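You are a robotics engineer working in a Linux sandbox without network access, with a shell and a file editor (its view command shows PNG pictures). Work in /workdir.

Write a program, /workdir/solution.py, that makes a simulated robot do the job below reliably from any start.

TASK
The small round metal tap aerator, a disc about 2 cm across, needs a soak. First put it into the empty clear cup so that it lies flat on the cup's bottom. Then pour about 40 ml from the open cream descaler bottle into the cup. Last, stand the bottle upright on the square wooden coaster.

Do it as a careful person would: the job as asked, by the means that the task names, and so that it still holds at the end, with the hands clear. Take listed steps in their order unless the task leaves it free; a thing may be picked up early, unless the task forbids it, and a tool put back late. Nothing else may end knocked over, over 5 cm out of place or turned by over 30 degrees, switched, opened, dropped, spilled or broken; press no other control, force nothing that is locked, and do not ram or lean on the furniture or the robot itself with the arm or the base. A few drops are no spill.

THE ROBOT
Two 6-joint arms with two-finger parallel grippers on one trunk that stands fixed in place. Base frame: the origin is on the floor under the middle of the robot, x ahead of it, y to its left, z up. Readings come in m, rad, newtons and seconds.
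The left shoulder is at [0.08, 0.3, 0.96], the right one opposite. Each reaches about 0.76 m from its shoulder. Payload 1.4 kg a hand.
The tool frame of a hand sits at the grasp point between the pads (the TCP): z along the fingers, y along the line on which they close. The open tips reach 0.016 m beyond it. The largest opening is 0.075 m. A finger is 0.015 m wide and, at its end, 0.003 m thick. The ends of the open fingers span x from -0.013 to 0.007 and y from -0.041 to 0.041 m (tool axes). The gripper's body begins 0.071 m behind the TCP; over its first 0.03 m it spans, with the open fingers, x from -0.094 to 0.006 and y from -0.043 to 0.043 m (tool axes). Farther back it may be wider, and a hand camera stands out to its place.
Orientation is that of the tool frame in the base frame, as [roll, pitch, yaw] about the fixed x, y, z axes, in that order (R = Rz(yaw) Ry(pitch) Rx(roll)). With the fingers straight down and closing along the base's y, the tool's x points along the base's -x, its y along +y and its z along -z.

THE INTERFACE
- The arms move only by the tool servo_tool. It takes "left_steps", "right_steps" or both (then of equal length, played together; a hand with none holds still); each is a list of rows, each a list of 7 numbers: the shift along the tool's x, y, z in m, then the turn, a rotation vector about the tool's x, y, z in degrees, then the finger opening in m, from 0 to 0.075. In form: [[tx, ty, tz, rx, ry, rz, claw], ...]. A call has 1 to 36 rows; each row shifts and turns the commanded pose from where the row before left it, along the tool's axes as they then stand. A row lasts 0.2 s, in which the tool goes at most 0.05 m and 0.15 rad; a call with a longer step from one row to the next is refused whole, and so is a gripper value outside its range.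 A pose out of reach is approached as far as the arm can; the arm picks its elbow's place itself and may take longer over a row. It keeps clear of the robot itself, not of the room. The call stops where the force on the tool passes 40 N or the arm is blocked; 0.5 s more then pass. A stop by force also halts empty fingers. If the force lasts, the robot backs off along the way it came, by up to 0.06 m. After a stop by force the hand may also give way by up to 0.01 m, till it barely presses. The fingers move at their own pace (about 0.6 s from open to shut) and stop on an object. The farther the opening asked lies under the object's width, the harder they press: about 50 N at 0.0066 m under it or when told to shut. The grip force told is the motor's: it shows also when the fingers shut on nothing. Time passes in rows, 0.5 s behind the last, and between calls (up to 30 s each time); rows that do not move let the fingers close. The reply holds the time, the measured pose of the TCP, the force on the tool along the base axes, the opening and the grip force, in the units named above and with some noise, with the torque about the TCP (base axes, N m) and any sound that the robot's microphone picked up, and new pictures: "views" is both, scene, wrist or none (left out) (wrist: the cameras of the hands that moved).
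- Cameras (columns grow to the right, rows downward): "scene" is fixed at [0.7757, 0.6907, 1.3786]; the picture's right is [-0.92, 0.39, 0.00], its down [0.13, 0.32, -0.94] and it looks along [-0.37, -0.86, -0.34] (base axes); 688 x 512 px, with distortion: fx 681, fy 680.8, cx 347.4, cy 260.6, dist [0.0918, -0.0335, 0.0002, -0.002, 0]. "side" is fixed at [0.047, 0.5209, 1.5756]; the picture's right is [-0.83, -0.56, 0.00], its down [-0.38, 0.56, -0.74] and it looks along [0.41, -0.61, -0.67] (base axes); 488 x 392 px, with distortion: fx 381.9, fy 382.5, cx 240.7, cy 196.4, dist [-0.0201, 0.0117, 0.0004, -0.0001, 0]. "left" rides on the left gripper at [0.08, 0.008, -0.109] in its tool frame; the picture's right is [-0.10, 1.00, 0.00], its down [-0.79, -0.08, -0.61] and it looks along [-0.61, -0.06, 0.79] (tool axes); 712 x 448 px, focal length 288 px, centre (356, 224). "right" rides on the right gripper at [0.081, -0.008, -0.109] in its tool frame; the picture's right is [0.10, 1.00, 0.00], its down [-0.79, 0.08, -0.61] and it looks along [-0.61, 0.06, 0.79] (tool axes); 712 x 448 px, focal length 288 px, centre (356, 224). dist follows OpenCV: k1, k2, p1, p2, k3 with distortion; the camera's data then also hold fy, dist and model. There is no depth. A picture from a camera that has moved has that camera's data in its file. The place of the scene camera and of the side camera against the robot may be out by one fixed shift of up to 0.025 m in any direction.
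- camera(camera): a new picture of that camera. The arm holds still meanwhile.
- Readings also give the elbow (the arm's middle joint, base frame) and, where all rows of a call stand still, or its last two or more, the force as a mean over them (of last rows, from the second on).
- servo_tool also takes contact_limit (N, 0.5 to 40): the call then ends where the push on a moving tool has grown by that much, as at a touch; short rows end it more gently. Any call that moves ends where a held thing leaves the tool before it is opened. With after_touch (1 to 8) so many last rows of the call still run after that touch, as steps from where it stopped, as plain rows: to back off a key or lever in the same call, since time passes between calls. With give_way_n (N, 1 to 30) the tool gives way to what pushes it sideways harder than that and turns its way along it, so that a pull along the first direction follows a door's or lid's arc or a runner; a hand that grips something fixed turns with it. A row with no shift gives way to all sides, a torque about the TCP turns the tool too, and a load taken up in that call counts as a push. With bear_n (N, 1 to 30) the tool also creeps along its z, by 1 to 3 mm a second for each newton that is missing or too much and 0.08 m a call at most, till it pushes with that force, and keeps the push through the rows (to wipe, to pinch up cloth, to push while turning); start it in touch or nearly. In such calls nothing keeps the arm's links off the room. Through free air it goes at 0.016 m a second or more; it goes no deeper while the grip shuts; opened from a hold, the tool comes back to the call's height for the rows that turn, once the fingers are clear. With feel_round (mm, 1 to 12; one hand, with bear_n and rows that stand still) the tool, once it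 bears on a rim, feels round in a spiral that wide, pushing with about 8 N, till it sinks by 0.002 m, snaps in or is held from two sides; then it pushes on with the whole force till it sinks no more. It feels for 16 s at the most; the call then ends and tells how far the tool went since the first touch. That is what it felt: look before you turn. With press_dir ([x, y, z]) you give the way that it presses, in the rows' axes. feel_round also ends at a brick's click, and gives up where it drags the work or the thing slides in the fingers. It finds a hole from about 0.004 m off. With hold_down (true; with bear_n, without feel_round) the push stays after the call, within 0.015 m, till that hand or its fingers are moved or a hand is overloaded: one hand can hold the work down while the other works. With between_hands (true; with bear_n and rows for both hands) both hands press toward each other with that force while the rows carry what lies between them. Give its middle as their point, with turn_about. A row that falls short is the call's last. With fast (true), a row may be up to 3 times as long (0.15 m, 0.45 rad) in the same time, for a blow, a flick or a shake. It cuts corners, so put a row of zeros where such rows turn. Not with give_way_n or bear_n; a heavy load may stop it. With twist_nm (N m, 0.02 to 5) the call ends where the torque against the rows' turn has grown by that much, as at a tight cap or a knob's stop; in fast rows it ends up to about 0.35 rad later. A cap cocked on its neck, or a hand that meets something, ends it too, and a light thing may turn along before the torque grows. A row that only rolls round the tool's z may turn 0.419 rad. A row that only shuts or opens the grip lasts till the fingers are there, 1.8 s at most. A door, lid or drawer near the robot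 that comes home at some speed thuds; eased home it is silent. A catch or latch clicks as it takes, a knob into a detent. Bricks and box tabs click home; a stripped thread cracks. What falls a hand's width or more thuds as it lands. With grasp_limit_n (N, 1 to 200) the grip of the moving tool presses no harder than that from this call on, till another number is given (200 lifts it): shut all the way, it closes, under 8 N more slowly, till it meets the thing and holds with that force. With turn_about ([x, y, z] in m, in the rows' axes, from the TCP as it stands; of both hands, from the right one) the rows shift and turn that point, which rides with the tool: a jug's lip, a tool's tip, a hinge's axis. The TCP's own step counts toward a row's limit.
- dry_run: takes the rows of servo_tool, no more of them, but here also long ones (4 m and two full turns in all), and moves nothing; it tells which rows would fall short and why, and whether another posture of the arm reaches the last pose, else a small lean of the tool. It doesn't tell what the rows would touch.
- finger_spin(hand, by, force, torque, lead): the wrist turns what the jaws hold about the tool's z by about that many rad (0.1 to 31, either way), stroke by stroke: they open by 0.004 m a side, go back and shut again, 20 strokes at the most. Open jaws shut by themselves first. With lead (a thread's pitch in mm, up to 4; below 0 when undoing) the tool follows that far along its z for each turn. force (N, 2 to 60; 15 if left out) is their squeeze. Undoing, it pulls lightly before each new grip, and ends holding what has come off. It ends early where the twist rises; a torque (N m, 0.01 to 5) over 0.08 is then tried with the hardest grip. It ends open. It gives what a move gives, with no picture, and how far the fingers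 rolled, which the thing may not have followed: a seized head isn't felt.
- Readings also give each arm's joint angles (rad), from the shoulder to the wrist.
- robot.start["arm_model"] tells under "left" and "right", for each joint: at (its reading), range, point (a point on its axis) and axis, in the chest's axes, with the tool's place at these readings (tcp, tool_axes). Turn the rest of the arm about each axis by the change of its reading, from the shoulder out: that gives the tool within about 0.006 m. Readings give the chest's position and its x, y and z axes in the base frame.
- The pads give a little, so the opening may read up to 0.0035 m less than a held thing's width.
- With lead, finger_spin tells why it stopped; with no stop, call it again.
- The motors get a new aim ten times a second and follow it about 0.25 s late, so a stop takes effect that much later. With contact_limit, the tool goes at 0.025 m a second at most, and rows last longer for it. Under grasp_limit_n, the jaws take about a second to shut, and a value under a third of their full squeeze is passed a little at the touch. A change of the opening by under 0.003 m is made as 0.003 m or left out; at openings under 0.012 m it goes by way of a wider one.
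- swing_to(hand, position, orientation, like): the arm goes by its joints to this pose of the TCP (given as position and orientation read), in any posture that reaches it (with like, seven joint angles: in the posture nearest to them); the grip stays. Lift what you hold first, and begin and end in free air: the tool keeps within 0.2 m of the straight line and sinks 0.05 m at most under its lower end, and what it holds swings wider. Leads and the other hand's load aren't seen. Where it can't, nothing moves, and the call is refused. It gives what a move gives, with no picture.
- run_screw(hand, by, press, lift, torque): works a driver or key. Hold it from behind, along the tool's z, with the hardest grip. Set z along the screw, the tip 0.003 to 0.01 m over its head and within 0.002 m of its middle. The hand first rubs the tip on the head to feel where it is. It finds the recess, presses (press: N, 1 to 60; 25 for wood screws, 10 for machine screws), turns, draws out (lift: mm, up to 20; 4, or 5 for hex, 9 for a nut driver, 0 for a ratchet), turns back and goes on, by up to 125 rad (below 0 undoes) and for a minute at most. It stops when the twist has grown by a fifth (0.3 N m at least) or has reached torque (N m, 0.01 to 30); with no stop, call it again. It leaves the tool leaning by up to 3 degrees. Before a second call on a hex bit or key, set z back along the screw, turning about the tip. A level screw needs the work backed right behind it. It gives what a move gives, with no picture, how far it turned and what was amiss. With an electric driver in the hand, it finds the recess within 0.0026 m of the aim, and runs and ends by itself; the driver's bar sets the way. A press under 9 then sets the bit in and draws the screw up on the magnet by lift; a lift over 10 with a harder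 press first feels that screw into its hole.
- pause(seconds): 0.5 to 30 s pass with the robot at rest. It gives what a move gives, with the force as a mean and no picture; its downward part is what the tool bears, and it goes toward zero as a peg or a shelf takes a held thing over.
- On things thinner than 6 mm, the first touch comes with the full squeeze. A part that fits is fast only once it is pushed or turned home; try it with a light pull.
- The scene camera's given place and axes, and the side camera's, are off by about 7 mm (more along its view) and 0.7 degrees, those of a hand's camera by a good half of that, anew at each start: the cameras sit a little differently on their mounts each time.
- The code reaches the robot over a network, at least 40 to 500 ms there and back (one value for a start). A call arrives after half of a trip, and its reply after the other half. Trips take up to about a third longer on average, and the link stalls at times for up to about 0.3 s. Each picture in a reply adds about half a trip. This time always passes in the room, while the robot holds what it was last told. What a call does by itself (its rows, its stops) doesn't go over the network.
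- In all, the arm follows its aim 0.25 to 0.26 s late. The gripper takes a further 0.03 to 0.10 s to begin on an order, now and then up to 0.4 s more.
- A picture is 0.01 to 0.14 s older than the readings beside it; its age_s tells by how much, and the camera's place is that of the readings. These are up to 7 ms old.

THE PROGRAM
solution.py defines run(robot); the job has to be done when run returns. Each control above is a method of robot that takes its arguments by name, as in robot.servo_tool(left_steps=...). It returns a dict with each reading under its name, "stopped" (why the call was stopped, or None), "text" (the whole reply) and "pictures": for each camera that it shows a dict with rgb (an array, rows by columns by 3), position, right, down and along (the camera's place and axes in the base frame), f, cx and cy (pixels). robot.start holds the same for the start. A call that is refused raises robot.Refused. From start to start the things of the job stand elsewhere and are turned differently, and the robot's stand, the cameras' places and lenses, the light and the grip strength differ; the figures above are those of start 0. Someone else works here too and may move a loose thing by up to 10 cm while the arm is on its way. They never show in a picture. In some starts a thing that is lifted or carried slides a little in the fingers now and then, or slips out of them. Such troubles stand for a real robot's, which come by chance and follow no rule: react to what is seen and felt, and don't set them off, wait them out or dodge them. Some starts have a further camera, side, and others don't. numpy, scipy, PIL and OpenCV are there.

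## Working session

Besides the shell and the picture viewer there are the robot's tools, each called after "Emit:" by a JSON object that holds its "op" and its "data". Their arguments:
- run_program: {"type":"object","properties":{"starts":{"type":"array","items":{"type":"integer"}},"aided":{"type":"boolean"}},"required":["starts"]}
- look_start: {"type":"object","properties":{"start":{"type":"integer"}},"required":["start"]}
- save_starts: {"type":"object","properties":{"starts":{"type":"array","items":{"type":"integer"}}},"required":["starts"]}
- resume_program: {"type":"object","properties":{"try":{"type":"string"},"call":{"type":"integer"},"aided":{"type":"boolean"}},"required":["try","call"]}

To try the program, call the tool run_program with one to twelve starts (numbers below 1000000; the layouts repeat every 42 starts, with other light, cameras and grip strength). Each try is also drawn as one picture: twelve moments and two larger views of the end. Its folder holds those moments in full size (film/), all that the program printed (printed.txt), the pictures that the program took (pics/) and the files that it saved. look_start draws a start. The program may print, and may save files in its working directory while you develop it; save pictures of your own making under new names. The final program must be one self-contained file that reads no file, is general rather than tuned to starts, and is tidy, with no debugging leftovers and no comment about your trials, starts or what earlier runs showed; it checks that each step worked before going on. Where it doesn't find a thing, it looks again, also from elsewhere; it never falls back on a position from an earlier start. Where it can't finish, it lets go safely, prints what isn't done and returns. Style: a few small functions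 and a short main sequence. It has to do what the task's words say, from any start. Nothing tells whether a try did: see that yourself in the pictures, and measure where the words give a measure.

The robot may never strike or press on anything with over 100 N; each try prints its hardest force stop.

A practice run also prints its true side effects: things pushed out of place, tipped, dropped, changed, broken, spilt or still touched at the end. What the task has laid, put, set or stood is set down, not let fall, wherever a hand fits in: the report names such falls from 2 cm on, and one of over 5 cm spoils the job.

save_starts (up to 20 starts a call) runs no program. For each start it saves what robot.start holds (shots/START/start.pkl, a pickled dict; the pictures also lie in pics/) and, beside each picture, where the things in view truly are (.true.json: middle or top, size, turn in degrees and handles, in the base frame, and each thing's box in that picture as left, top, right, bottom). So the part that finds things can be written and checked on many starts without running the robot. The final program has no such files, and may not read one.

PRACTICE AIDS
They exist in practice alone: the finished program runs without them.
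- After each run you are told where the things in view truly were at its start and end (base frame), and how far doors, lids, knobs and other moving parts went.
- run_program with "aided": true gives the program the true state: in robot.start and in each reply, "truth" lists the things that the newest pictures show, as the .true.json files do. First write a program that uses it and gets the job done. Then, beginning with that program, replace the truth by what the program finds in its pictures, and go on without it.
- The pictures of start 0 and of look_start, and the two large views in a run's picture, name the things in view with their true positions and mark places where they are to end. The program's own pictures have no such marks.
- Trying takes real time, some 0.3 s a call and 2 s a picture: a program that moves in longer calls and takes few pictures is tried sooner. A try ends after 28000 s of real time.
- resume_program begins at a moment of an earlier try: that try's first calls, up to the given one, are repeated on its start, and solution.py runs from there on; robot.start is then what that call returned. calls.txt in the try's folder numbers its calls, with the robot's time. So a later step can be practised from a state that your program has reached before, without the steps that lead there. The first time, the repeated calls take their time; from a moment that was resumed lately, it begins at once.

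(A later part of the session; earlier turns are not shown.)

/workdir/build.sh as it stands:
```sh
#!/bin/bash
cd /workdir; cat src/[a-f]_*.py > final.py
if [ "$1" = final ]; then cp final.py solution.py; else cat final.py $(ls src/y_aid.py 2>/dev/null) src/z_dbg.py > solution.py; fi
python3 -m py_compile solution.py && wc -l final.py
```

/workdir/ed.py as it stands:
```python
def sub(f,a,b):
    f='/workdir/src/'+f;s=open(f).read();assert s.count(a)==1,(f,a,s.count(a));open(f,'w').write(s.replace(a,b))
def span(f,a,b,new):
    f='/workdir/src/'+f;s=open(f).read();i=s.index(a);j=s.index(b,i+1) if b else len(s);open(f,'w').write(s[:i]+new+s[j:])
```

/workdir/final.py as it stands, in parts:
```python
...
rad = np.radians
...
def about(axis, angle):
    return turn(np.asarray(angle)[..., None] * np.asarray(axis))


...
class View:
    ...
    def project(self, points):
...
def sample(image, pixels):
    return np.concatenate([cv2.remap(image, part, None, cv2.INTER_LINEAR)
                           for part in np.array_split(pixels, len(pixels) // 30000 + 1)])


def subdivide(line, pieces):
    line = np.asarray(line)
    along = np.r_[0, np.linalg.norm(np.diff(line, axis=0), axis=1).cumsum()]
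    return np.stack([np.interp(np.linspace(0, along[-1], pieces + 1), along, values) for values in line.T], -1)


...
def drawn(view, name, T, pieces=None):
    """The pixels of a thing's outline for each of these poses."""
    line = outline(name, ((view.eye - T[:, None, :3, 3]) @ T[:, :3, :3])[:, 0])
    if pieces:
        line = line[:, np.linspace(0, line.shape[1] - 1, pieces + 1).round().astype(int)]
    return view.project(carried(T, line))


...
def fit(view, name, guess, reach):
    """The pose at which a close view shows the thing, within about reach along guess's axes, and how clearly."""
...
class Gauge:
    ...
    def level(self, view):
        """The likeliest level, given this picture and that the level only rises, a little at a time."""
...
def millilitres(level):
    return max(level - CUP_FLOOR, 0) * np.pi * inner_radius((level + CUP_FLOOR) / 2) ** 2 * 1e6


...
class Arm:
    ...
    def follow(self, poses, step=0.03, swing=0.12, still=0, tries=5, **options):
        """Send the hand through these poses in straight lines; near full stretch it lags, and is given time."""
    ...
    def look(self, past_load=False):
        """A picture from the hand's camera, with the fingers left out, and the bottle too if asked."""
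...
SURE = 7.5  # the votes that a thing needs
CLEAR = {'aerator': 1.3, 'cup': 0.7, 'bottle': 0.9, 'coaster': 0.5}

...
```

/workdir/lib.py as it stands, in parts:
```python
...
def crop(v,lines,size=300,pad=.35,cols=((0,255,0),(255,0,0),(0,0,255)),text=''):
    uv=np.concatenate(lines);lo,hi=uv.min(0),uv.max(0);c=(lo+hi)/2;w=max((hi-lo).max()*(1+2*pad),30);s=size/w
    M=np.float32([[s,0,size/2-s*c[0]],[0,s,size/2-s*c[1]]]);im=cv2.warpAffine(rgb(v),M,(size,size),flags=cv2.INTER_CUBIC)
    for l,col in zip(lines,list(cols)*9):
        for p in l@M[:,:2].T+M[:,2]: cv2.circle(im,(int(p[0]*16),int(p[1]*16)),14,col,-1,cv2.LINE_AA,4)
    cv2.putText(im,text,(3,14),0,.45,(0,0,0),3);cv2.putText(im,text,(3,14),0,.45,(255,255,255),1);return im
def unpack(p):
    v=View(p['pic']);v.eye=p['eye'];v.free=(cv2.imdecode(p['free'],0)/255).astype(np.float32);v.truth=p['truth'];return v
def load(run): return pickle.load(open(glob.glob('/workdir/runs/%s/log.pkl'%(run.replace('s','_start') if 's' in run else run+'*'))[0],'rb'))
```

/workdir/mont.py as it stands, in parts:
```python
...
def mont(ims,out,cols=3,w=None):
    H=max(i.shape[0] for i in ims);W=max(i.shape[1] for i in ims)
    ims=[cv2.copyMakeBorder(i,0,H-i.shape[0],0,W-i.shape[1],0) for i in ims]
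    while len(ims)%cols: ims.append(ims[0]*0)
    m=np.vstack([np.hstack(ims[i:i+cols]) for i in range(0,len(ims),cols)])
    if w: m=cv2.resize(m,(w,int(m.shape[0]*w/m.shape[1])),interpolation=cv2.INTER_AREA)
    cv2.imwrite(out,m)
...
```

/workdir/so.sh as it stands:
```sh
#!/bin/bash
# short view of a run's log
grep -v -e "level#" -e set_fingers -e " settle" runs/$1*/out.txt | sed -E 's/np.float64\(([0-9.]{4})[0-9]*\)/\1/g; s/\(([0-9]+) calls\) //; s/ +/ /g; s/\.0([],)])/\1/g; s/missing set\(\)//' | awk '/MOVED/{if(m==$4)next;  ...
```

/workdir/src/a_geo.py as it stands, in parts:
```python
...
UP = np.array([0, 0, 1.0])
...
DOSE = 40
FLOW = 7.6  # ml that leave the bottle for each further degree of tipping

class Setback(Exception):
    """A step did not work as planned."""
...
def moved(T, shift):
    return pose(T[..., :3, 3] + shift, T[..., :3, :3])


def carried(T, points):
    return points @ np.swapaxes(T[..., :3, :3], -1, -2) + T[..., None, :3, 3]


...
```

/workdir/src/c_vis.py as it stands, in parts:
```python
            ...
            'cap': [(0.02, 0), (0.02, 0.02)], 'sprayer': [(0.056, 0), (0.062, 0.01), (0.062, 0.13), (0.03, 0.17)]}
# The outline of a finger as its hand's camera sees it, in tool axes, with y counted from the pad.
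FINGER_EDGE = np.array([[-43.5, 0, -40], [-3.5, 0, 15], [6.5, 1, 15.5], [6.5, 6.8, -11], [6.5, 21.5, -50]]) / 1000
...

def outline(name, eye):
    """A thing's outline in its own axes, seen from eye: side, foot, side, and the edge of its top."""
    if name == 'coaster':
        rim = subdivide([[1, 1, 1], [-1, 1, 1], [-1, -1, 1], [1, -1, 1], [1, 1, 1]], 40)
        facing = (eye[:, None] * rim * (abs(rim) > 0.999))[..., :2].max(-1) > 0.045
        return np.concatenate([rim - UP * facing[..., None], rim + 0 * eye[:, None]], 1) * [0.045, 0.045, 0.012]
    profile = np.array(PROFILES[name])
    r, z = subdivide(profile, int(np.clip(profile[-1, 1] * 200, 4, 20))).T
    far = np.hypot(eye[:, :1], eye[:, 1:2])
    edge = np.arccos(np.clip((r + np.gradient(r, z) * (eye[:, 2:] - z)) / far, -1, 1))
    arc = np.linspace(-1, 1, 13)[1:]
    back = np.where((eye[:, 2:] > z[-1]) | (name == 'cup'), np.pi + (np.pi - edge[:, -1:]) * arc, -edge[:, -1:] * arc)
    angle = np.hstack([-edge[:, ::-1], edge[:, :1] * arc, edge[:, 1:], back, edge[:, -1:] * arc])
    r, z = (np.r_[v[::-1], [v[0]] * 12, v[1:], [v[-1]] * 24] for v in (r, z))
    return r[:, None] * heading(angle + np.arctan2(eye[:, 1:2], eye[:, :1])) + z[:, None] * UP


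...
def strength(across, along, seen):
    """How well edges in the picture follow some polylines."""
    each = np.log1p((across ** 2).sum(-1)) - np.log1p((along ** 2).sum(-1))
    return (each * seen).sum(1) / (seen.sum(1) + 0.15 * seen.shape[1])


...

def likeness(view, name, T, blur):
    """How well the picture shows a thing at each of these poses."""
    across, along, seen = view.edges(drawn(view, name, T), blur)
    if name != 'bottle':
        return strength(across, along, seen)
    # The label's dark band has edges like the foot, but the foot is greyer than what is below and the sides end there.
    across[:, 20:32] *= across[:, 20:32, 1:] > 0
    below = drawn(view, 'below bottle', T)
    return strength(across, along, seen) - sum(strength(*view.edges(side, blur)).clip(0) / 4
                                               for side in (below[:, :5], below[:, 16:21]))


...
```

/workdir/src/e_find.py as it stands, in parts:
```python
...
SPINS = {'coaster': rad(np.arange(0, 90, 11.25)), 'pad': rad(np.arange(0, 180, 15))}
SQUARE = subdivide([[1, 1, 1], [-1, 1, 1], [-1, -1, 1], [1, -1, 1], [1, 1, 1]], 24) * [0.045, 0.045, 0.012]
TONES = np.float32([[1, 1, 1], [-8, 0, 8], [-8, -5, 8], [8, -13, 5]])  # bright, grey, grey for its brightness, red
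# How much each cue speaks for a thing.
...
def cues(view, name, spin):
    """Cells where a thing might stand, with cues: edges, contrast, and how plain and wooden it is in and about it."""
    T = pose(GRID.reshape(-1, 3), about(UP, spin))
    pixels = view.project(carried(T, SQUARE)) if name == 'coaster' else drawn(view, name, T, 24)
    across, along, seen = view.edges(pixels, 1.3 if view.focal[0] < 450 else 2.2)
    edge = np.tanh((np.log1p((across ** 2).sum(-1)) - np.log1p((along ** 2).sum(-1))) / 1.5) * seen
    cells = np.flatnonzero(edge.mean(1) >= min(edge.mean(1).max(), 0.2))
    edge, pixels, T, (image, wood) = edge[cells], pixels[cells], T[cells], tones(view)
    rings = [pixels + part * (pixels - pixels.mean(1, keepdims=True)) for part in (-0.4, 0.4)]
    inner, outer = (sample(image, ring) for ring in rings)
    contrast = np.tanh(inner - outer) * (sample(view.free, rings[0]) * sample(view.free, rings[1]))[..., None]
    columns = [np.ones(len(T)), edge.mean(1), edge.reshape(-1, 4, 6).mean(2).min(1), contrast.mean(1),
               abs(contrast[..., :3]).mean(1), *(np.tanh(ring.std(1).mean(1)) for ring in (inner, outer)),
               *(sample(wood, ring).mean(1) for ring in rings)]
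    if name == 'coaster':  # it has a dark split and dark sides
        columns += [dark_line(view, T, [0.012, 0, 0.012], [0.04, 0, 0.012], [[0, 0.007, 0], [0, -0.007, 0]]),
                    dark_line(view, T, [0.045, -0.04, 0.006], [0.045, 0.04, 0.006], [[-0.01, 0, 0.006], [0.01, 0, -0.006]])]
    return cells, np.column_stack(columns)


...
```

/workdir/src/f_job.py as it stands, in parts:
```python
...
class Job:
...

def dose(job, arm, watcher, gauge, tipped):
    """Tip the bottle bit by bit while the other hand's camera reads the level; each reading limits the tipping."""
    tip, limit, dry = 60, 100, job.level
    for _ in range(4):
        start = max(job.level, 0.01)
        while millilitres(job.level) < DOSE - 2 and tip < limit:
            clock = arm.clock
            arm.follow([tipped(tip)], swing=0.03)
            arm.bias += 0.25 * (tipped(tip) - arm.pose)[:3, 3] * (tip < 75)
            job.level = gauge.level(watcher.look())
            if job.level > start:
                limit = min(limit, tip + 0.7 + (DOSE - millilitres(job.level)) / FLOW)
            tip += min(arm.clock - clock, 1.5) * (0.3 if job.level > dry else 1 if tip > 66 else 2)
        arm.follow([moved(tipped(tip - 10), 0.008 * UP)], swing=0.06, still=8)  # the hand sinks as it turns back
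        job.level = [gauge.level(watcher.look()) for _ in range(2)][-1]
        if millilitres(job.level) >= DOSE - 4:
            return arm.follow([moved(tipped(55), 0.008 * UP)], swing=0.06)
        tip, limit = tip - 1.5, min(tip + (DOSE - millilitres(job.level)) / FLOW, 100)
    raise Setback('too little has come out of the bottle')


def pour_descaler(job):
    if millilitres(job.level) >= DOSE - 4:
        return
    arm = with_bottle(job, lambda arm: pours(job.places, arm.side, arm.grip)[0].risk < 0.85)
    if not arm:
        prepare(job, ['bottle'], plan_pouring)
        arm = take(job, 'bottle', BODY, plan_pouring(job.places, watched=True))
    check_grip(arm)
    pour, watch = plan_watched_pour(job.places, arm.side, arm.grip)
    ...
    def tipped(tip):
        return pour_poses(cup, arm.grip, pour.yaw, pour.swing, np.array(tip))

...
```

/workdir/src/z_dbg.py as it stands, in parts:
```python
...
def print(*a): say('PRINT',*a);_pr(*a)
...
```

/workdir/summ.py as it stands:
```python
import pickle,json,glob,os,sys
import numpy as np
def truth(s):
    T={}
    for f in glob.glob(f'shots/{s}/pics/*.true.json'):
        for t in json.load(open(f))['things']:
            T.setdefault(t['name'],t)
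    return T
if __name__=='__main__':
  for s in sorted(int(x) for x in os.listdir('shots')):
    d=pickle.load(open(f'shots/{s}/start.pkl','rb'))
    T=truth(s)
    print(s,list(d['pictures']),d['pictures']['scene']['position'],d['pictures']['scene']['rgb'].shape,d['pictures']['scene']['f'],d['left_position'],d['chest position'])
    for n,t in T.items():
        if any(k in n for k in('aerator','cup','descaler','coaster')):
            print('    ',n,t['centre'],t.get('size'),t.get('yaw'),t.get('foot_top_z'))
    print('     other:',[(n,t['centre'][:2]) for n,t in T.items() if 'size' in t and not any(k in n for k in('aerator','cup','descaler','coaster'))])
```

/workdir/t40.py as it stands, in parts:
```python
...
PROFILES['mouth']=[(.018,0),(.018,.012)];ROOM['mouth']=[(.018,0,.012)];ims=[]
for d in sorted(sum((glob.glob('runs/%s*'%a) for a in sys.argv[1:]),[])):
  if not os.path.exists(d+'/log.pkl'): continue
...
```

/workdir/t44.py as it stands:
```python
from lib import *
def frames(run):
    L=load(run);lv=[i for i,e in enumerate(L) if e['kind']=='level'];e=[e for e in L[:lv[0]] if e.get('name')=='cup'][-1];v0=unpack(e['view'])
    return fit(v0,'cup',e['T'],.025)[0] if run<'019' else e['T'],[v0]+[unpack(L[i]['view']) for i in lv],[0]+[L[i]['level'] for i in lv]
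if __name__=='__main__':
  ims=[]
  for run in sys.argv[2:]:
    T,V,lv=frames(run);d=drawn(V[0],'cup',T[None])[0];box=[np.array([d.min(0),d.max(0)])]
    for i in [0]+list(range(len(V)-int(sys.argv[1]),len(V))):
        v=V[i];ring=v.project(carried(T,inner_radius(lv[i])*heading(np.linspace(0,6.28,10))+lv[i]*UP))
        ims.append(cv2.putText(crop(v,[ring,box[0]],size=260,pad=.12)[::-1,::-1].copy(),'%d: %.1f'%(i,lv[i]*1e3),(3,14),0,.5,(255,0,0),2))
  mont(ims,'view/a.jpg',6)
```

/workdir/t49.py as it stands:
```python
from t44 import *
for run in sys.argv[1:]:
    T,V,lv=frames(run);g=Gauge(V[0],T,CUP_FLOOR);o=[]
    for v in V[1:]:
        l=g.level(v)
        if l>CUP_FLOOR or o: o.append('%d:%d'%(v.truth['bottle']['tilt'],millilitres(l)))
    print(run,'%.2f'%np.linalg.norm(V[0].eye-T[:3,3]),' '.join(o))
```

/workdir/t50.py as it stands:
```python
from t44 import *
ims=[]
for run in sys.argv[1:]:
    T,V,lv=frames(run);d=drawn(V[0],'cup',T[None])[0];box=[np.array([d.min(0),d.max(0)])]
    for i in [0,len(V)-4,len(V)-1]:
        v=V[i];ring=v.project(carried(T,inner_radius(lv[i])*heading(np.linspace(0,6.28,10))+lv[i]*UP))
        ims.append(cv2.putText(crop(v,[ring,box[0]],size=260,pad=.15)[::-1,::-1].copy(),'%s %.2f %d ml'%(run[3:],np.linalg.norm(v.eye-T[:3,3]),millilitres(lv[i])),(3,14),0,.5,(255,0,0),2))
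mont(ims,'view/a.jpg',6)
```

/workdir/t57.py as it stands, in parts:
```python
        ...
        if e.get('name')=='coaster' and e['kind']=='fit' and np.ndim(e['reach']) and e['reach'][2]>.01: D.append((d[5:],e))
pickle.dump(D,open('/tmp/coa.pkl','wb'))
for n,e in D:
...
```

```bash
cd /workdir; ls src; uptime; (timeout 500 python3 t8.py 0 2 16 19 28 8 > /tmp/t8.out 2>&1; cat /tmp/t8.out)
```

```text
a_geo.py
b_plan.py
c_vis.py
d_arm.py
e_find.py
f_job.py
z_dbg.py
 17:31:34 up 12:42,  0 users,  load average: 0.00, 0.00, 0.00
 0 [1.69: cup L 74 mm 0.01] INS L 0.00 -41/29 -22/32 RET R 0.00 34/58 0 POU R 0.27 -16/66 pour 0.28 span 0.474 watch 0.22 0.28 coa 0.04 13s
 2 [0.93: aerator R 181 mm 0.89] INS R 0.00 19/29 31/32 POU R 0.25 -42/66 pour 0.00 span 0.443 watch 0.14 0.24 coa 0.00 14s
16 [3.97: cup L 194 mm 0.55] [0.87: bottle R 24 mm 0.00] [0.87: aerator L 231 mm 1.00] INS R 0.18 62/29 33/32 RET L 0.41 -5/62 19 POU L 0.38 -36/70 pour 0.32 span 0.484 watch 0.37 0.33 coa 0.00 47s
19 [3.34: cup L 171 mm 0.21] INS L 0.69 7/37 -16/32 RET L 0.00 -12/58 20 POU L 0.72 -26/66 pour 0.62 span 0.467 watch 0.50 0.40 coa 1.46 18s
28 [2.50: cup L 98 mm 0.00] INS L 0.63 -46/35 -25/32 RET L 0.00 -23/54 0 POU R 0.79 1/78 pour 0.45 span 0.486 watch 0.20 0.28 coa 0.00 9s
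 8 [3.13: cup L 142 mm 0.13] INS L 0.08 26/27 -16/29 RET L 0.00 -14/58 20 [0.97: bottle R 77 mm 0.00] POU L 0.26 -49/66 pour 0.53 span 0.481 watch 0.50 0.40 coa 0.00 21s
```

```bash
cd /workdir; cat > t58.py <<'EOF'
import numpy as np,glob
R={}
for s in (0,2,12,24,25,6,8,21,28):
    L=[l.split() for l in open(f'runs/045_start{s}/out.txt') if 'level#' in l]
    t=np.array([float(l[1]) for l in L]);r=np.array([float(l[5]) for l in L]);fin=r[-1]
    t,r=t[:-2],r[:-2];dt=np.diff(t,prepend=t[0]-1).clip(max=1.5);step=dt*np.where(r>0,.3,1);tip=np.r_[0,step.cumsum()[:-1]];tip-=tip[-1]
    R[s]=(tip,r,fin,step)
    k=r>12;print(s,fin,'lag of reading behind the settled volume',(fin+9.3*tip-r)[k].round().astype(int))
for flow,target,stop in((9.5,39,36),(9.5,38,36),(9.5,37,35),(9.5,40,38),(9,38,38),(10,39,38)):
    o=[]
    for s,(tip,r,fin,step) in R.items():
        lim=99
        for i in range(len(r)):
            if r[i]>11.5: lim=min(lim,tip[i]+(target-r[i])/flow)
            end=tip[i]
            if r[i]>=stop or tip[i]>=lim: break
            if tip[i]+step[i]>=lim: end=lim;break
        o.append(fin+9.3*end)
    print(flow,target,stop,np.round(o),np.mean(o).round(1),np.std(o).round(1))
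EOF
python3 t58.py
```

```text
0 41.3 lag of reading behind the settled volume [-5 -1  1  5  9  9  2]
2 48.6 lag of reading behind the settled volume [12  9  8  6  7  7]
12 46.5 lag of reading behind the settled volume [ 2  5  7  4  2  6  7 10  7  9  5]
24 43.4 lag of reading behind the settled volume [-3  0  1  3  4  5  5  8  8  5  4]
25 40.3 lag of reading behind the settled volume [-2  0  3  5  6  8  8  1]
6 48.6 lag of reading behind the settled volume [ 6  7  7 11  6]
8 50.7 lag of reading behind the settled volume [ 1  1  2  3  5  7  9 11 11 15 18  6]
21 44.4 lag of reading behind the settled volume [2 3 4 8 5 2]
28 41.3 lag of reading behind the settled volume [1 3 3 5 9 3]
9.5 39 36 [33. 44. 40. 36. 37. 44. 39. 41. 40.] 39.4 3.5
9.5 38 36 [32. 44. 39. 35. 36. 43. 38. 40. 39.] 38.5 3.5
9.5 37 35 [31. 43. 38. 34. 35. 42. 37. 39. 38.] 37.5 3.5
9.5 40 38 [34. 46. 41. 37. 38. 45. 40. 42. 41.] 40.4 3.5
9 38 38 [33. 44. 40. 36. 37. 44. 39. 41. 40.] 39.3 3.4
10 39 38 [33. 45. 39. 35. 36. 44. 38. 40. 39.] 38.7 3.7
```

```bash
cd /workdir; python3 t49.py 045s19 045s0 045s8; python3 t50.py 045s19 045s8 045s28 045s21; ./so.sh 045_start19 200 | grep -n "plan_watched\|lip_error\|prepare\|PRINT"
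```

```text
045s19 0.45 66:3 66:0 76:0 65:31 65:31
045s0 0.36 81:0 81:0 82:7 83:7 83:21 83:21 84:23 84:23 85:24 85:28 86:39 76:41 76:41
045s8 0.37 80:7 81:7 81:22 81:24 82:26 82:27 82:28 82:28 83:29 83:29 83:31 83:30 84:29 84:44 73:49 73:50
17: 47 105.7 prepare risk 0.84 side 1 take [0.663 0.231 0.919] -6/37 put [0.573 0.178 0.952] -13/32
41: 84 179.0 prepare risk 0.03 side 1 take [0.572 0.184 0.946] -10/58 put None
67:121 259.7 prepare risk 0.72 side 1 take [ 0.693 -0.004 0.967] -25/70 put None
75:139 293.9 plan_watched_pour 0.61 yaw -2 swing 70 watch 1.39 [ 0.522 -0.026 1.049] 11/48
83:151 318.1 lip_error [ 3.6 -3.1 8.5]
100:205 399.6 prepare risk 0.02 side -1 take [ 0.575 -0.095 0.96 ] 21/62 put None
121:247 478.0 prepare risk 0.76 side -1 take [ 0.639 -0.198 0.972] 9/62 put None
```

View /workdir/view/a.jpg

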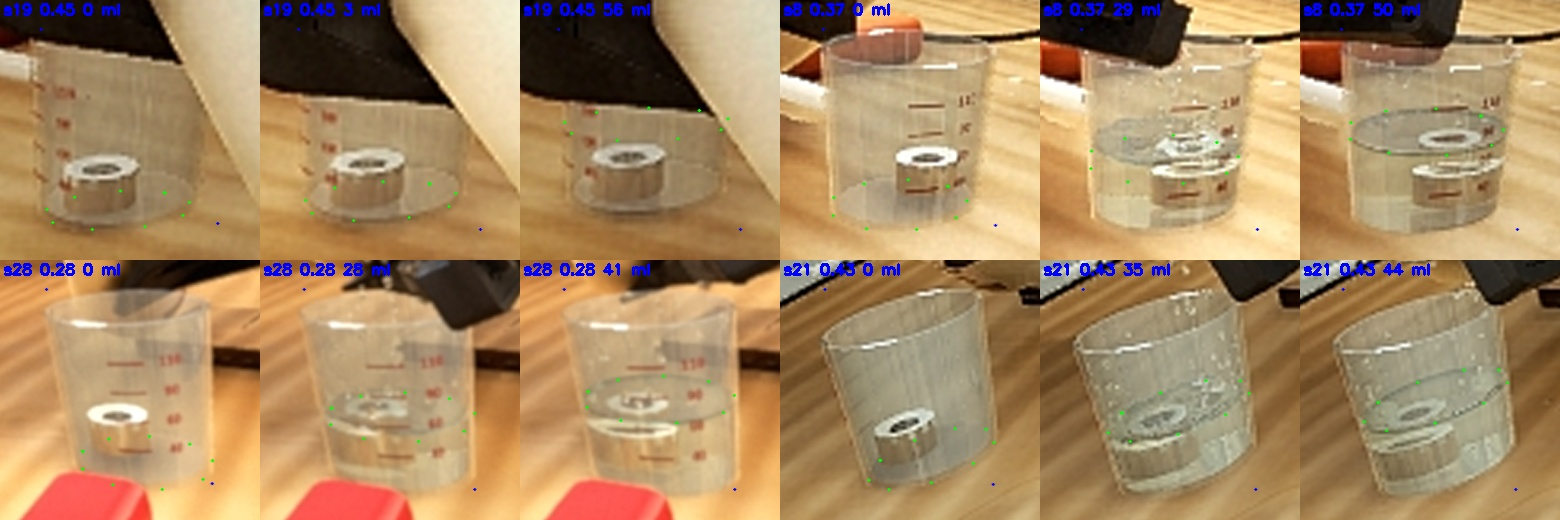

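```bash
cd /workdir; python3 - <<'EOF'
from ed import *
sub('a_geo.py','FLOW = 7.6 ','FLOW = 9.5 ')
span('f_job.py','def dose(','def pour_descaler','''def dose(job, arm, watcher, gauge, tipped):
    """Tip the bottle bit by bit while the other hand's camera reads the level; each reading limits the tipping."""
    def enough(tip):
        return tip + (DOSE - millilitres(job.level)) / FLOW

    tip, limit, dry = 60, 98, job.level
    for _ in range(4):
        start = max(job.level, 0.01)
        while True:
            clock = arm.clock
            arm.follow([tipped(tip)], swing=0.03)
            arm.bias += 0.25 * (tipped(tip) - arm.pose)[:3, 3] * (tip < 75)
            job.level = gauge.level(watcher.look())
            limit = min(limit, enough(tip)) if job.level > start else limit
            if tip > limit - 0.1:
                break
            tip = min(tip + min(arm.clock - clock, 1.5) * (0.3 if job.level > dry else 1 if tip > 66 else 2), limit)
        arm.follow([moved(tipped(tip - 10), 0.008 * UP)], swing=0.06, still=8)  # the hand sinks as it turns back
        job.level = [gauge.level(watcher.look()) for _ in range(2)][-1]
        if millilitres(job.level) >= DOSE - 3:
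            return arm.follow([moved(tipped(55), 0.008 * UP)], swing=0.06)
        tip, limit = tip - 1.5, min(enough(tip) + 0.2, 98)
    raise Setback('too little has come out of the bottle')


''')
sub('f_job.py','if millilitres(job.level) >= DOSE - 4:\n        return\n','if millilitres(job.level) >= DOSE - 3:\n        return\n')
EOF
cat > t59.py <<'EOF'
from lib import *
D=pickle.load(open('/tmp/coa.pkl','rb'))
base=likeness
def band(view,T):
    """mean darkness of facing sides against top and bench"""
    eye=((view.eye-T[:,None,:3,3])@T[:,:3,:3])[:,0]
    rim=subdivide([[1,1,1],[-1,1,1],[-1,-1,1],[1,-1,1],[1,1,1]],40);rim=(rim[1:]+rim[:-1])/2
    out=np.where(abs(rim)>.999,rim,0)*[1,1,0];facing=eye@out.T>.06
    rim=rim*[.045,.045,.012]
    px=[view.project(carried(T,rim+d)) for d in(-.006*out,-.006*UP,.006*out-.012*UP)]
    top,side,bench=(sample(view.light[...,1],p) for p in px);seen=sample(view.free,px[1])*facing
    return (np.tanh((np.minimum(top,bench)-side)/.4)*seen).sum(1)/(seen.sum(1)+3)
ims=[]
for n,e in D:
    v=unpack(e['view']);t=v.truth['coaster'];o=n
    for w in map(float,sys.argv[1:]):
        def likeness(view,name,T,blur): return base(view,name,T,blur)+w*band(view,T)
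        T,c=fit(v,'coaster',e['guess'],(.04,.04,.03));yaw=(np.degrees(np.arctan2(T[1,0],T[0,0]))-t['yaw']+45)%90-45
        o+=' | %.2f %s %d lean %d'%(c,((T[:3,3]-[*t['centre'][:2],.9])*1e3).round(),yaw,np.degrees(np.arccos(T[2,2])))
    print(o);b=drawn(v,'coaster',T[None])[0]
    im=crop(v,[b[::2],np.array([b.min(0),b.max(0)])],size=250,pad=.2)[::-1,::-1].copy();ims.append(cv2.putText(im,'%s %.2f'%(n,c),(3,14),0,.5,(255,0,0),2))
mont(ims,'view/a.jpg',7)
EOF
python3 t59.py 0 1.5
```

```text
019_start0 | 3.24 [-2.  9.  3.] 0 lean 3 | 3.24 [-2.  9.  3.] 0 lean 3
019_start10 | 2.86 [ 9.  2. 16.] -1 lean 3 | 2.86 [ 9.  2. 16.] -1 lean 3
019_start11 | 2.27 [5. 1. 2.] 0 lean 1 | 2.27 [5. 1. 2.] 0 lean 1
019_start7 | 3.16 [-1. -4. -2.] 0 lean 1 | 3.16 [-1. -4. -2.] 0 lean 1
019_start9 | 3.23 [ 4.  4. -1.] 0 lean 1 | 3.23 [ 4.  4. -1.] 0 lean 1
044_start9 | 3.27 [ 6.  4. -1.] 0 lean 0 | 3.27 [ 6.  4. -1.] 0 lean 0
045_start0 | 3.23 [0. 8. 2.] 0 lean 2 | 3.23 [0. 8. 2.] 0 lean 2
045_start12 | 3.07 [-2. -5. -8.] 0 lean 2 | 3.07 [-2. -5. -8.] 0 lean 2
045_start19 | 1.72 [ 22. -36.  15.] -26 lean 0 | 1.72 [ 22. -36.  15.] -26 lean 0
045_start19 | 2.45 [12.  3. -1.] 0 lean 0 | 2.45 [12.  3. -1.] 0 lean 0
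045_start2 | 2.63 [-8. -7. -4.] -6 lean 2 | 2.63 [-8. -7. -4.] -6 lean 2
045_start20 | 2.33 [-3. 22. -3.] 2 lean 2 | 2.33 [-3. 22. -3.] 2 lean 2
045_start20 | 1.79 [-4.  6. 14.] 0 lean 1 | 1.79 [-4.  6. 14.] 0 lean 1
045_start21 | 2.85 [ 1.  0. -3.] -1 lean 1 | 2.85 [ 1.  0. -3.] -1 lean 1
045_start24 | 2.39 [ 1. -3. -5.] 0 lean 0 | 2.39 [ 1. -3. -5.] 0 lean 0
045_start25 | 3.09 [-0. -0.  6.] -1 lean 0 | 3.09 [-0. -0.  6.] -1 lean 0
045_start28 | 2.20 [-4. 17.  7.] 1 lean 2 | 2.20 [-4. 17.  7.] 1 lean 2
045_start28 | 2.95 [-1.  8. -9.] 2 lean 2 | 2.95 [-1.  8. -9.] 2 lean 2
045_start6 | 1.93 [-15.  18.   1.] -7 lean 2 | 1.93 [-15.  18.   1.] -7 lean 2
045_start8 | 2.64 [-0. -5.  2.] 0 lean 0 | 2.64 [-0. -5.  2.] 0 lean 0
```

View /workdir/view/a.jpg

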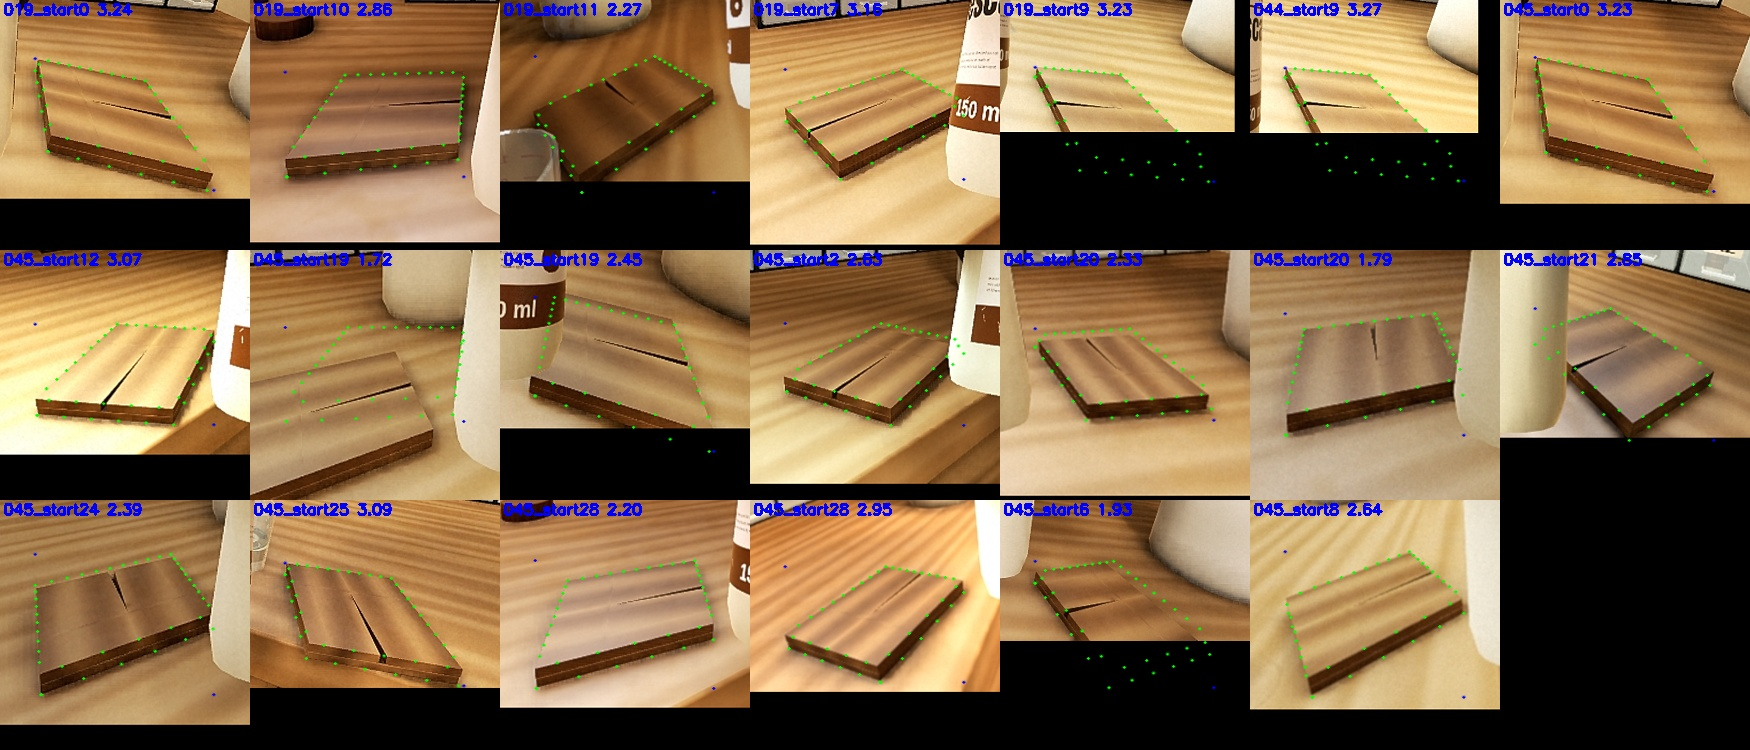

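```bash
cd /workdir; sed -i 's/^        T,c=fit(v/        sys.modules["lib"].likeness=likeness;T,c=fit(v/' t59.py; python3 t59.py 3 1.5
```

```text
019_start0 | 5.62 [-1.  8.  2.] 0 lean 3 | 4.41 [-0.  7.  2.] 0 lean 2
019_start10 | 4.53 [ 4.  3. 16.] -1 lean 2 | 3.83 [ 9.  2. 16.] -1 lean 3
019_start11 | 3.26 [6. 3. 2.] -3 lean 1 | 2.56 [ 5. -0.  1.] 0 lean 1
019_start7 | 5.57 [-1. -4. -2.] 0 lean 0 | 4.36 [-0. -4. -2.] 0 lean 0
019_start9 | 5.26 [3. 5. 0.] 0 lean 1 | 4.25 [3. 5. 0.] 0 lean 1
044_start9 | 5.28 [3. 6. 1.] 0 lean 1 | 4.29 [3. 6. 1.] 0 lean 1
045_start0 | 5.29 [-0.  7.  1.] -1 lean 2 | 4.41 [0. 8. 2.] 0 lean 2
045_start12 | 5.63 [-2. -6. -8.] 0 lean 2 | 4.35 [-2. -5. -8.] 0 lean 2
045_start19 | 2.88 [  7. -25.   0.] -1 lean 0 | 2.42 [18. -2. -6.] 0 lean 1
045_start19 | 3.00 [5. 6. 5.] -1 lean 1 | 2.74 [5. 6. 5.] -1 lean 1
045_start2 | 4.94 [-8. -6. -2.] -4 lean 0 | 3.84 [-8. -7. -4.] -6 lean 2
045_start20 | 5.50 [  9.  14. -15.] 1 lean 2 | 4.23 [  9.  14. -15.] 1 lean 2
045_start20 | 4.32 [5. 6. 8.] 0 lean 2 | 2.91 [-5.  6. 14.] 0 lean 1
045_start21 | 4.56 [ 4.  0. -4.] -1 lean 2 | 3.67 [ 3.  0. -4.] -1 lean 1
045_start24 | 4.56 [ 1. -3. -5.] 0 lean 0 | 3.47 [ 1. -3. -5.] 0 lean 0
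045_start25 | 4.62 [ 3. -1.  4.] -1 lean 0 | 3.79 [ 0. -0.  5.] 0 lean 0
045_start28 | 4.43 [-4. 17.  7.] 1 lean 2 | 3.31 [-4. 17.  7.] 1 lean 2
045_start28 | 5.49 [ -1.   8. -10.] 2 lean 2 | 4.23 [ -0.   8. -10.] 2 lean 1
045_start6 | 3.79 [-10.  17.  -5.] -4 lean 4 | 2.94 [-9. 16. -6.] -4 lean 4
045_start8 | 4.89 [-0. -4.  2.] 0 lean 0 | 3.76 [-0. -4.  3.] 0 lean 0
```

View /workdir/view/a.jpg

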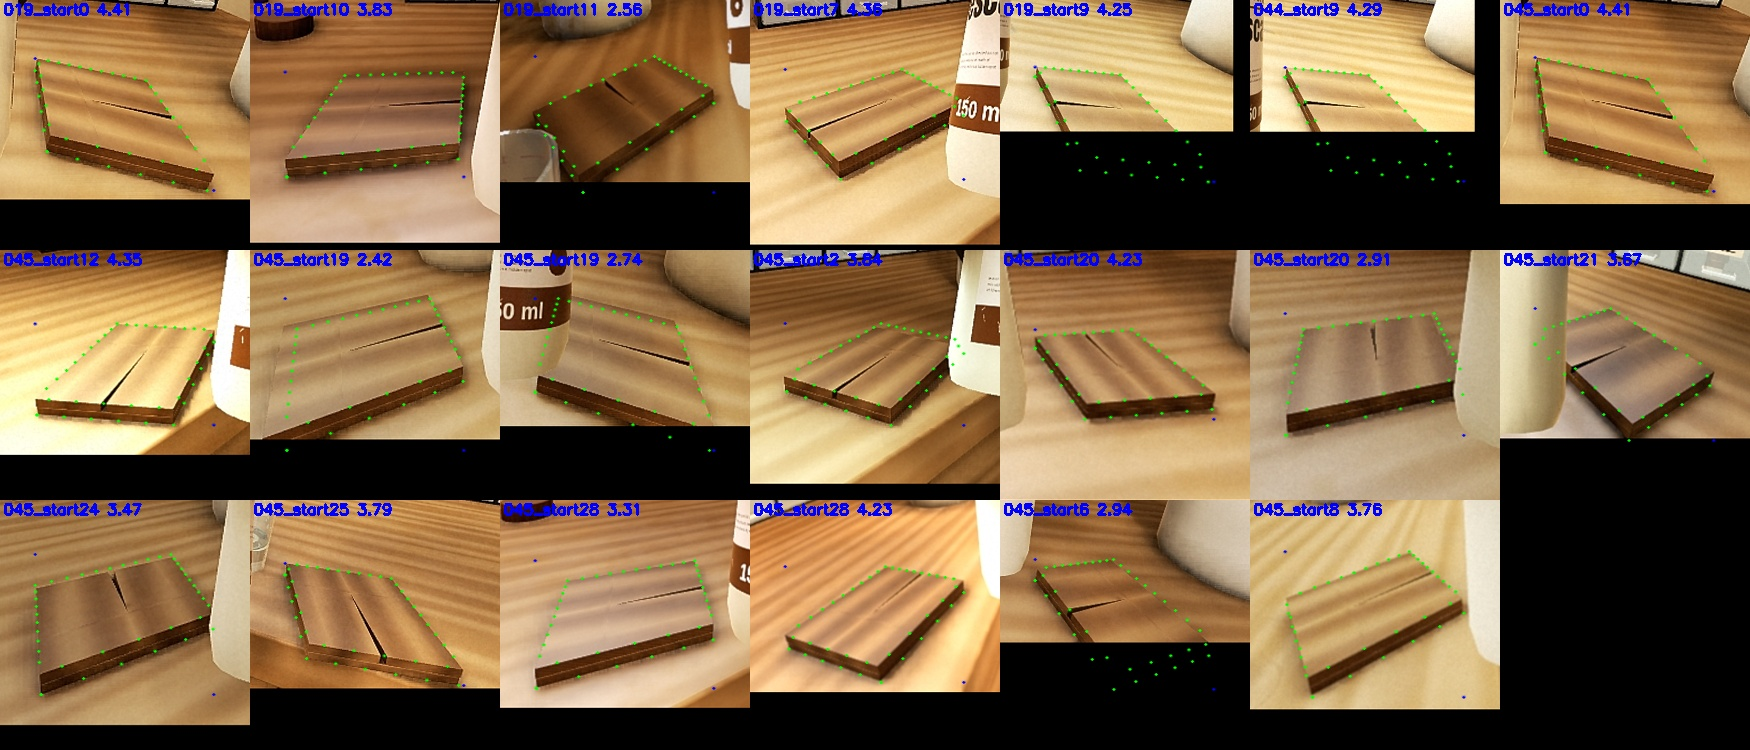

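```bash
cd /workdir; python3 - <<'EOF'
from ed import *
sub('c_vis.py','''def outline(name, eye):''','''def square(pieces):
    """Points round the top of a unit cube."""
    return subdivide([[1, 1, 1], [-1, 1, 1], [-1, -1, 1], [1, -1, 1], [1, 1, 1]], pieces)


def outline(name, eye):''')
sub('c_vis.py','''        rim = subdivide([[1, 1, 1], [-1, 1, 1], [-1, -1, 1], [1, -1, 1], [1, 1, 1]], 40)
''','''        rim = square(40)
''')
sub('c_vis.py','rim + 0 * eye[:, None]], 1) * [0.045, 0.045, 0.012]','rim + 0 * eye[:, None]], 1) * COASTER')
sub('c_vis.py','''# The outline of a finger''','''COASTER = np.array([0.045, 0.045, 0.012])  # from the middle of its foot to a top corner
# The outline of a finger''')
sub('c_vis.py','''def likeness(view, name, T, blur):''','''def dark_sides(view, T):
    """For each pose of the coaster, how clearly the sides that face the camera are darker than its top and the bench."""
    rim = square(80)[1::2]
    outward = rim * (abs(rim) > 0.999) * [0.006, 0.006, 0]
    facing = ((view.eye - T[:, None, :3, 3]) @ T[:, :3, :3])[:, 0] @ outward.T > 0.006 * 0.06
    pixels = [view.project(carried(T, rim * COASTER + shift)) for shift in (-outward, -0.006 * UP, outward - 0.012 * UP)]
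    (top, side, bench), seen = (sample(view.light[..., 1], p) for p in pixels), sample(view.free, pixels[1]) * facing
    return (np.tanh((np.minimum(top, bench) - side) / 0.4) * seen).sum(1) / (seen.sum(1) + 3)


def likeness(view, name, T, blur):''')
sub('c_vis.py','''    if name != 'bottle':
        return strength(across, along, seen)
''','''    if name != 'bottle':
        return strength(across, along, seen) + (1.5 * dark_sides(view, T) if name == 'coaster' else 0)
''')
sub('e_find.py','''SQUARE = subdivide([[1, 1, 1], [-1, 1, 1], [-1, -1, 1], [1, -1, 1], [1, 1, 1]], 24) * [0.045, 0.045, 0.012]
''','')
sub('e_find.py','view.project(carried(T, SQUARE))','view.project(carried(T, square(24) * COASTER))')
EOF
cat > t60.py <<'EOF'
from lib import *
ims=[]
for d in sorted(glob.glob('runs/%s*'%sys.argv[1])):
    L=pickle.load(open(d+'/log.pkl','rb'))
    for e in L:
        if e.get('name')=='coaster' and e['kind']=='fit' and e['reach'][2]<.01:
            v=unpack(e['view']);t0=time.time();T,c=fit(v,'coaster',e['guess'],e['reach']);b=moved(e['guess'],.012*UP);t=v.truth
            o=np.linalg.solve(T,b)[:2,3];ot=(np.subtract(t['bottle']['centre'],t['coaster']['centre'])@about(UP,rad(t['coaster']['yaw'])))[:2]
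            print(d[5:],'%.2f (was %.2f)'%(c,e['c']),np.sort(abs(o*1e3)).round(),np.sort(abs(ot*1e3)).round(),'%.1fs'%(time.time()-t0))
EOF
python3 t60.py 045; python3 t59.py 0 | cut -c1-60 | head -22
```

```text
045_start0 3.65 (was 3.12) [3. 8.] [ 5. 10.] 1.3s
045_start12 4.27 (was 3.23) [0. 4.] [0. 3.] 1.1s
045_start19 3.61 (was 2.42) [29. 31.] [30. 32.] 1.2s
045_start19 4.37 (was 3.17) [ 4. 14.] [ 6. 16.] 1.0s
045_start2 2.80 (was 2.42) [ 3. 10.] [6. 9.] 0.9s
045_start20 1.77 (was 2.03) [ 7. 20.] [ 6. 21.] 1.6s
045_start20 3.39 (was 2.94) [1. 7.] [3. 5.] 1.3s
045_start21 2.99 (was 2.27) [1. 4.] [2. 4.] 1.2s
045_start24 2.67 (was 2.64) [0. 3.] [1. 1.] 1.0s
045_start25 3.11 (was 2.43) [0. 0.] [0. 1.] 1.1s
045_start28 2.85 (was 2.58) [ 1. 22.] [ 2. 21.] 1.2s
045_start28 2.74 (was 2.68) [2. 6.] [0. 5.] 1.3s
045_start6 3.54 (was 3.11) [ 7. 17.] [ 5. 17.] 1.1s
045_start8 4.07 (was 2.87) [3. 4.] [0. 0.] 1.3s
019_start0 | 4.41 [-0.  7.  2.] 0 lean 2
019_start10 | 3.83 [ 9.  2. 16.] -1 lean 3
019_start11 | 2.56 [ 5. -0.  1.] 0 lean 1
019_start7 | 4.36 [-0. -4. -2.] 0 lean 0
019_start9 | 4.25 [3. 5. 0.] 0 lean 1
044_start9 | 4.29 [3. 6. 1.] 0 lean 1
045_start0 | 4.41 [0. 8. 2.] 0 lean 2
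045_start12 | 4.35 [-2. -5. -8.] 0 lean 2
045_start19 | 2.42 [18. -2. -6.] 0 lean 1
045_start19 | 2.74 [5. 6. 5.] -1 lean 1
045_start2 | 3.84 [-8. -7. -4.] -6 lean 2
045_start20 | 4.23 [  9.  14. -15.] 1 lean 2
045_start20 | 2.91 [-5.  6. 14.] 0 lean 1
045_start21 | 3.67 [ 3.  0. -4.] -1 lean 1
045_start24 | 3.47 [ 1. -3. -5.] 0 lean 0
045_start25 | 3.79 [ 0. -0.  5.] 0 lean 0
045_start28 | 3.31 [-4. 17.  7.] 1 lean 2
045_start28 | 4.23 [ -0.   8. -10.] 2 lean 1
045_start6 | 2.94 [-9. 16. -6.] -4 lean 4
045_start8 | 3.76 [-0. -4.  3.] 0 lean 0
```

```bash
cd /workdir; sed -i "s/'bottle': 0.9, 'coaster': 0.5}/'bottle': 0.9, 'coaster': 1.0}/" src/e_find.py; ./build.sh; python3 -m pyflakes final.py 2>/dev/null; grep -l "upright 0\.[0-6]\|upright -0\.[0-6]" runs/*/out.txt; cp -r src src_bak_1750
```

```text
1250 final.py
```

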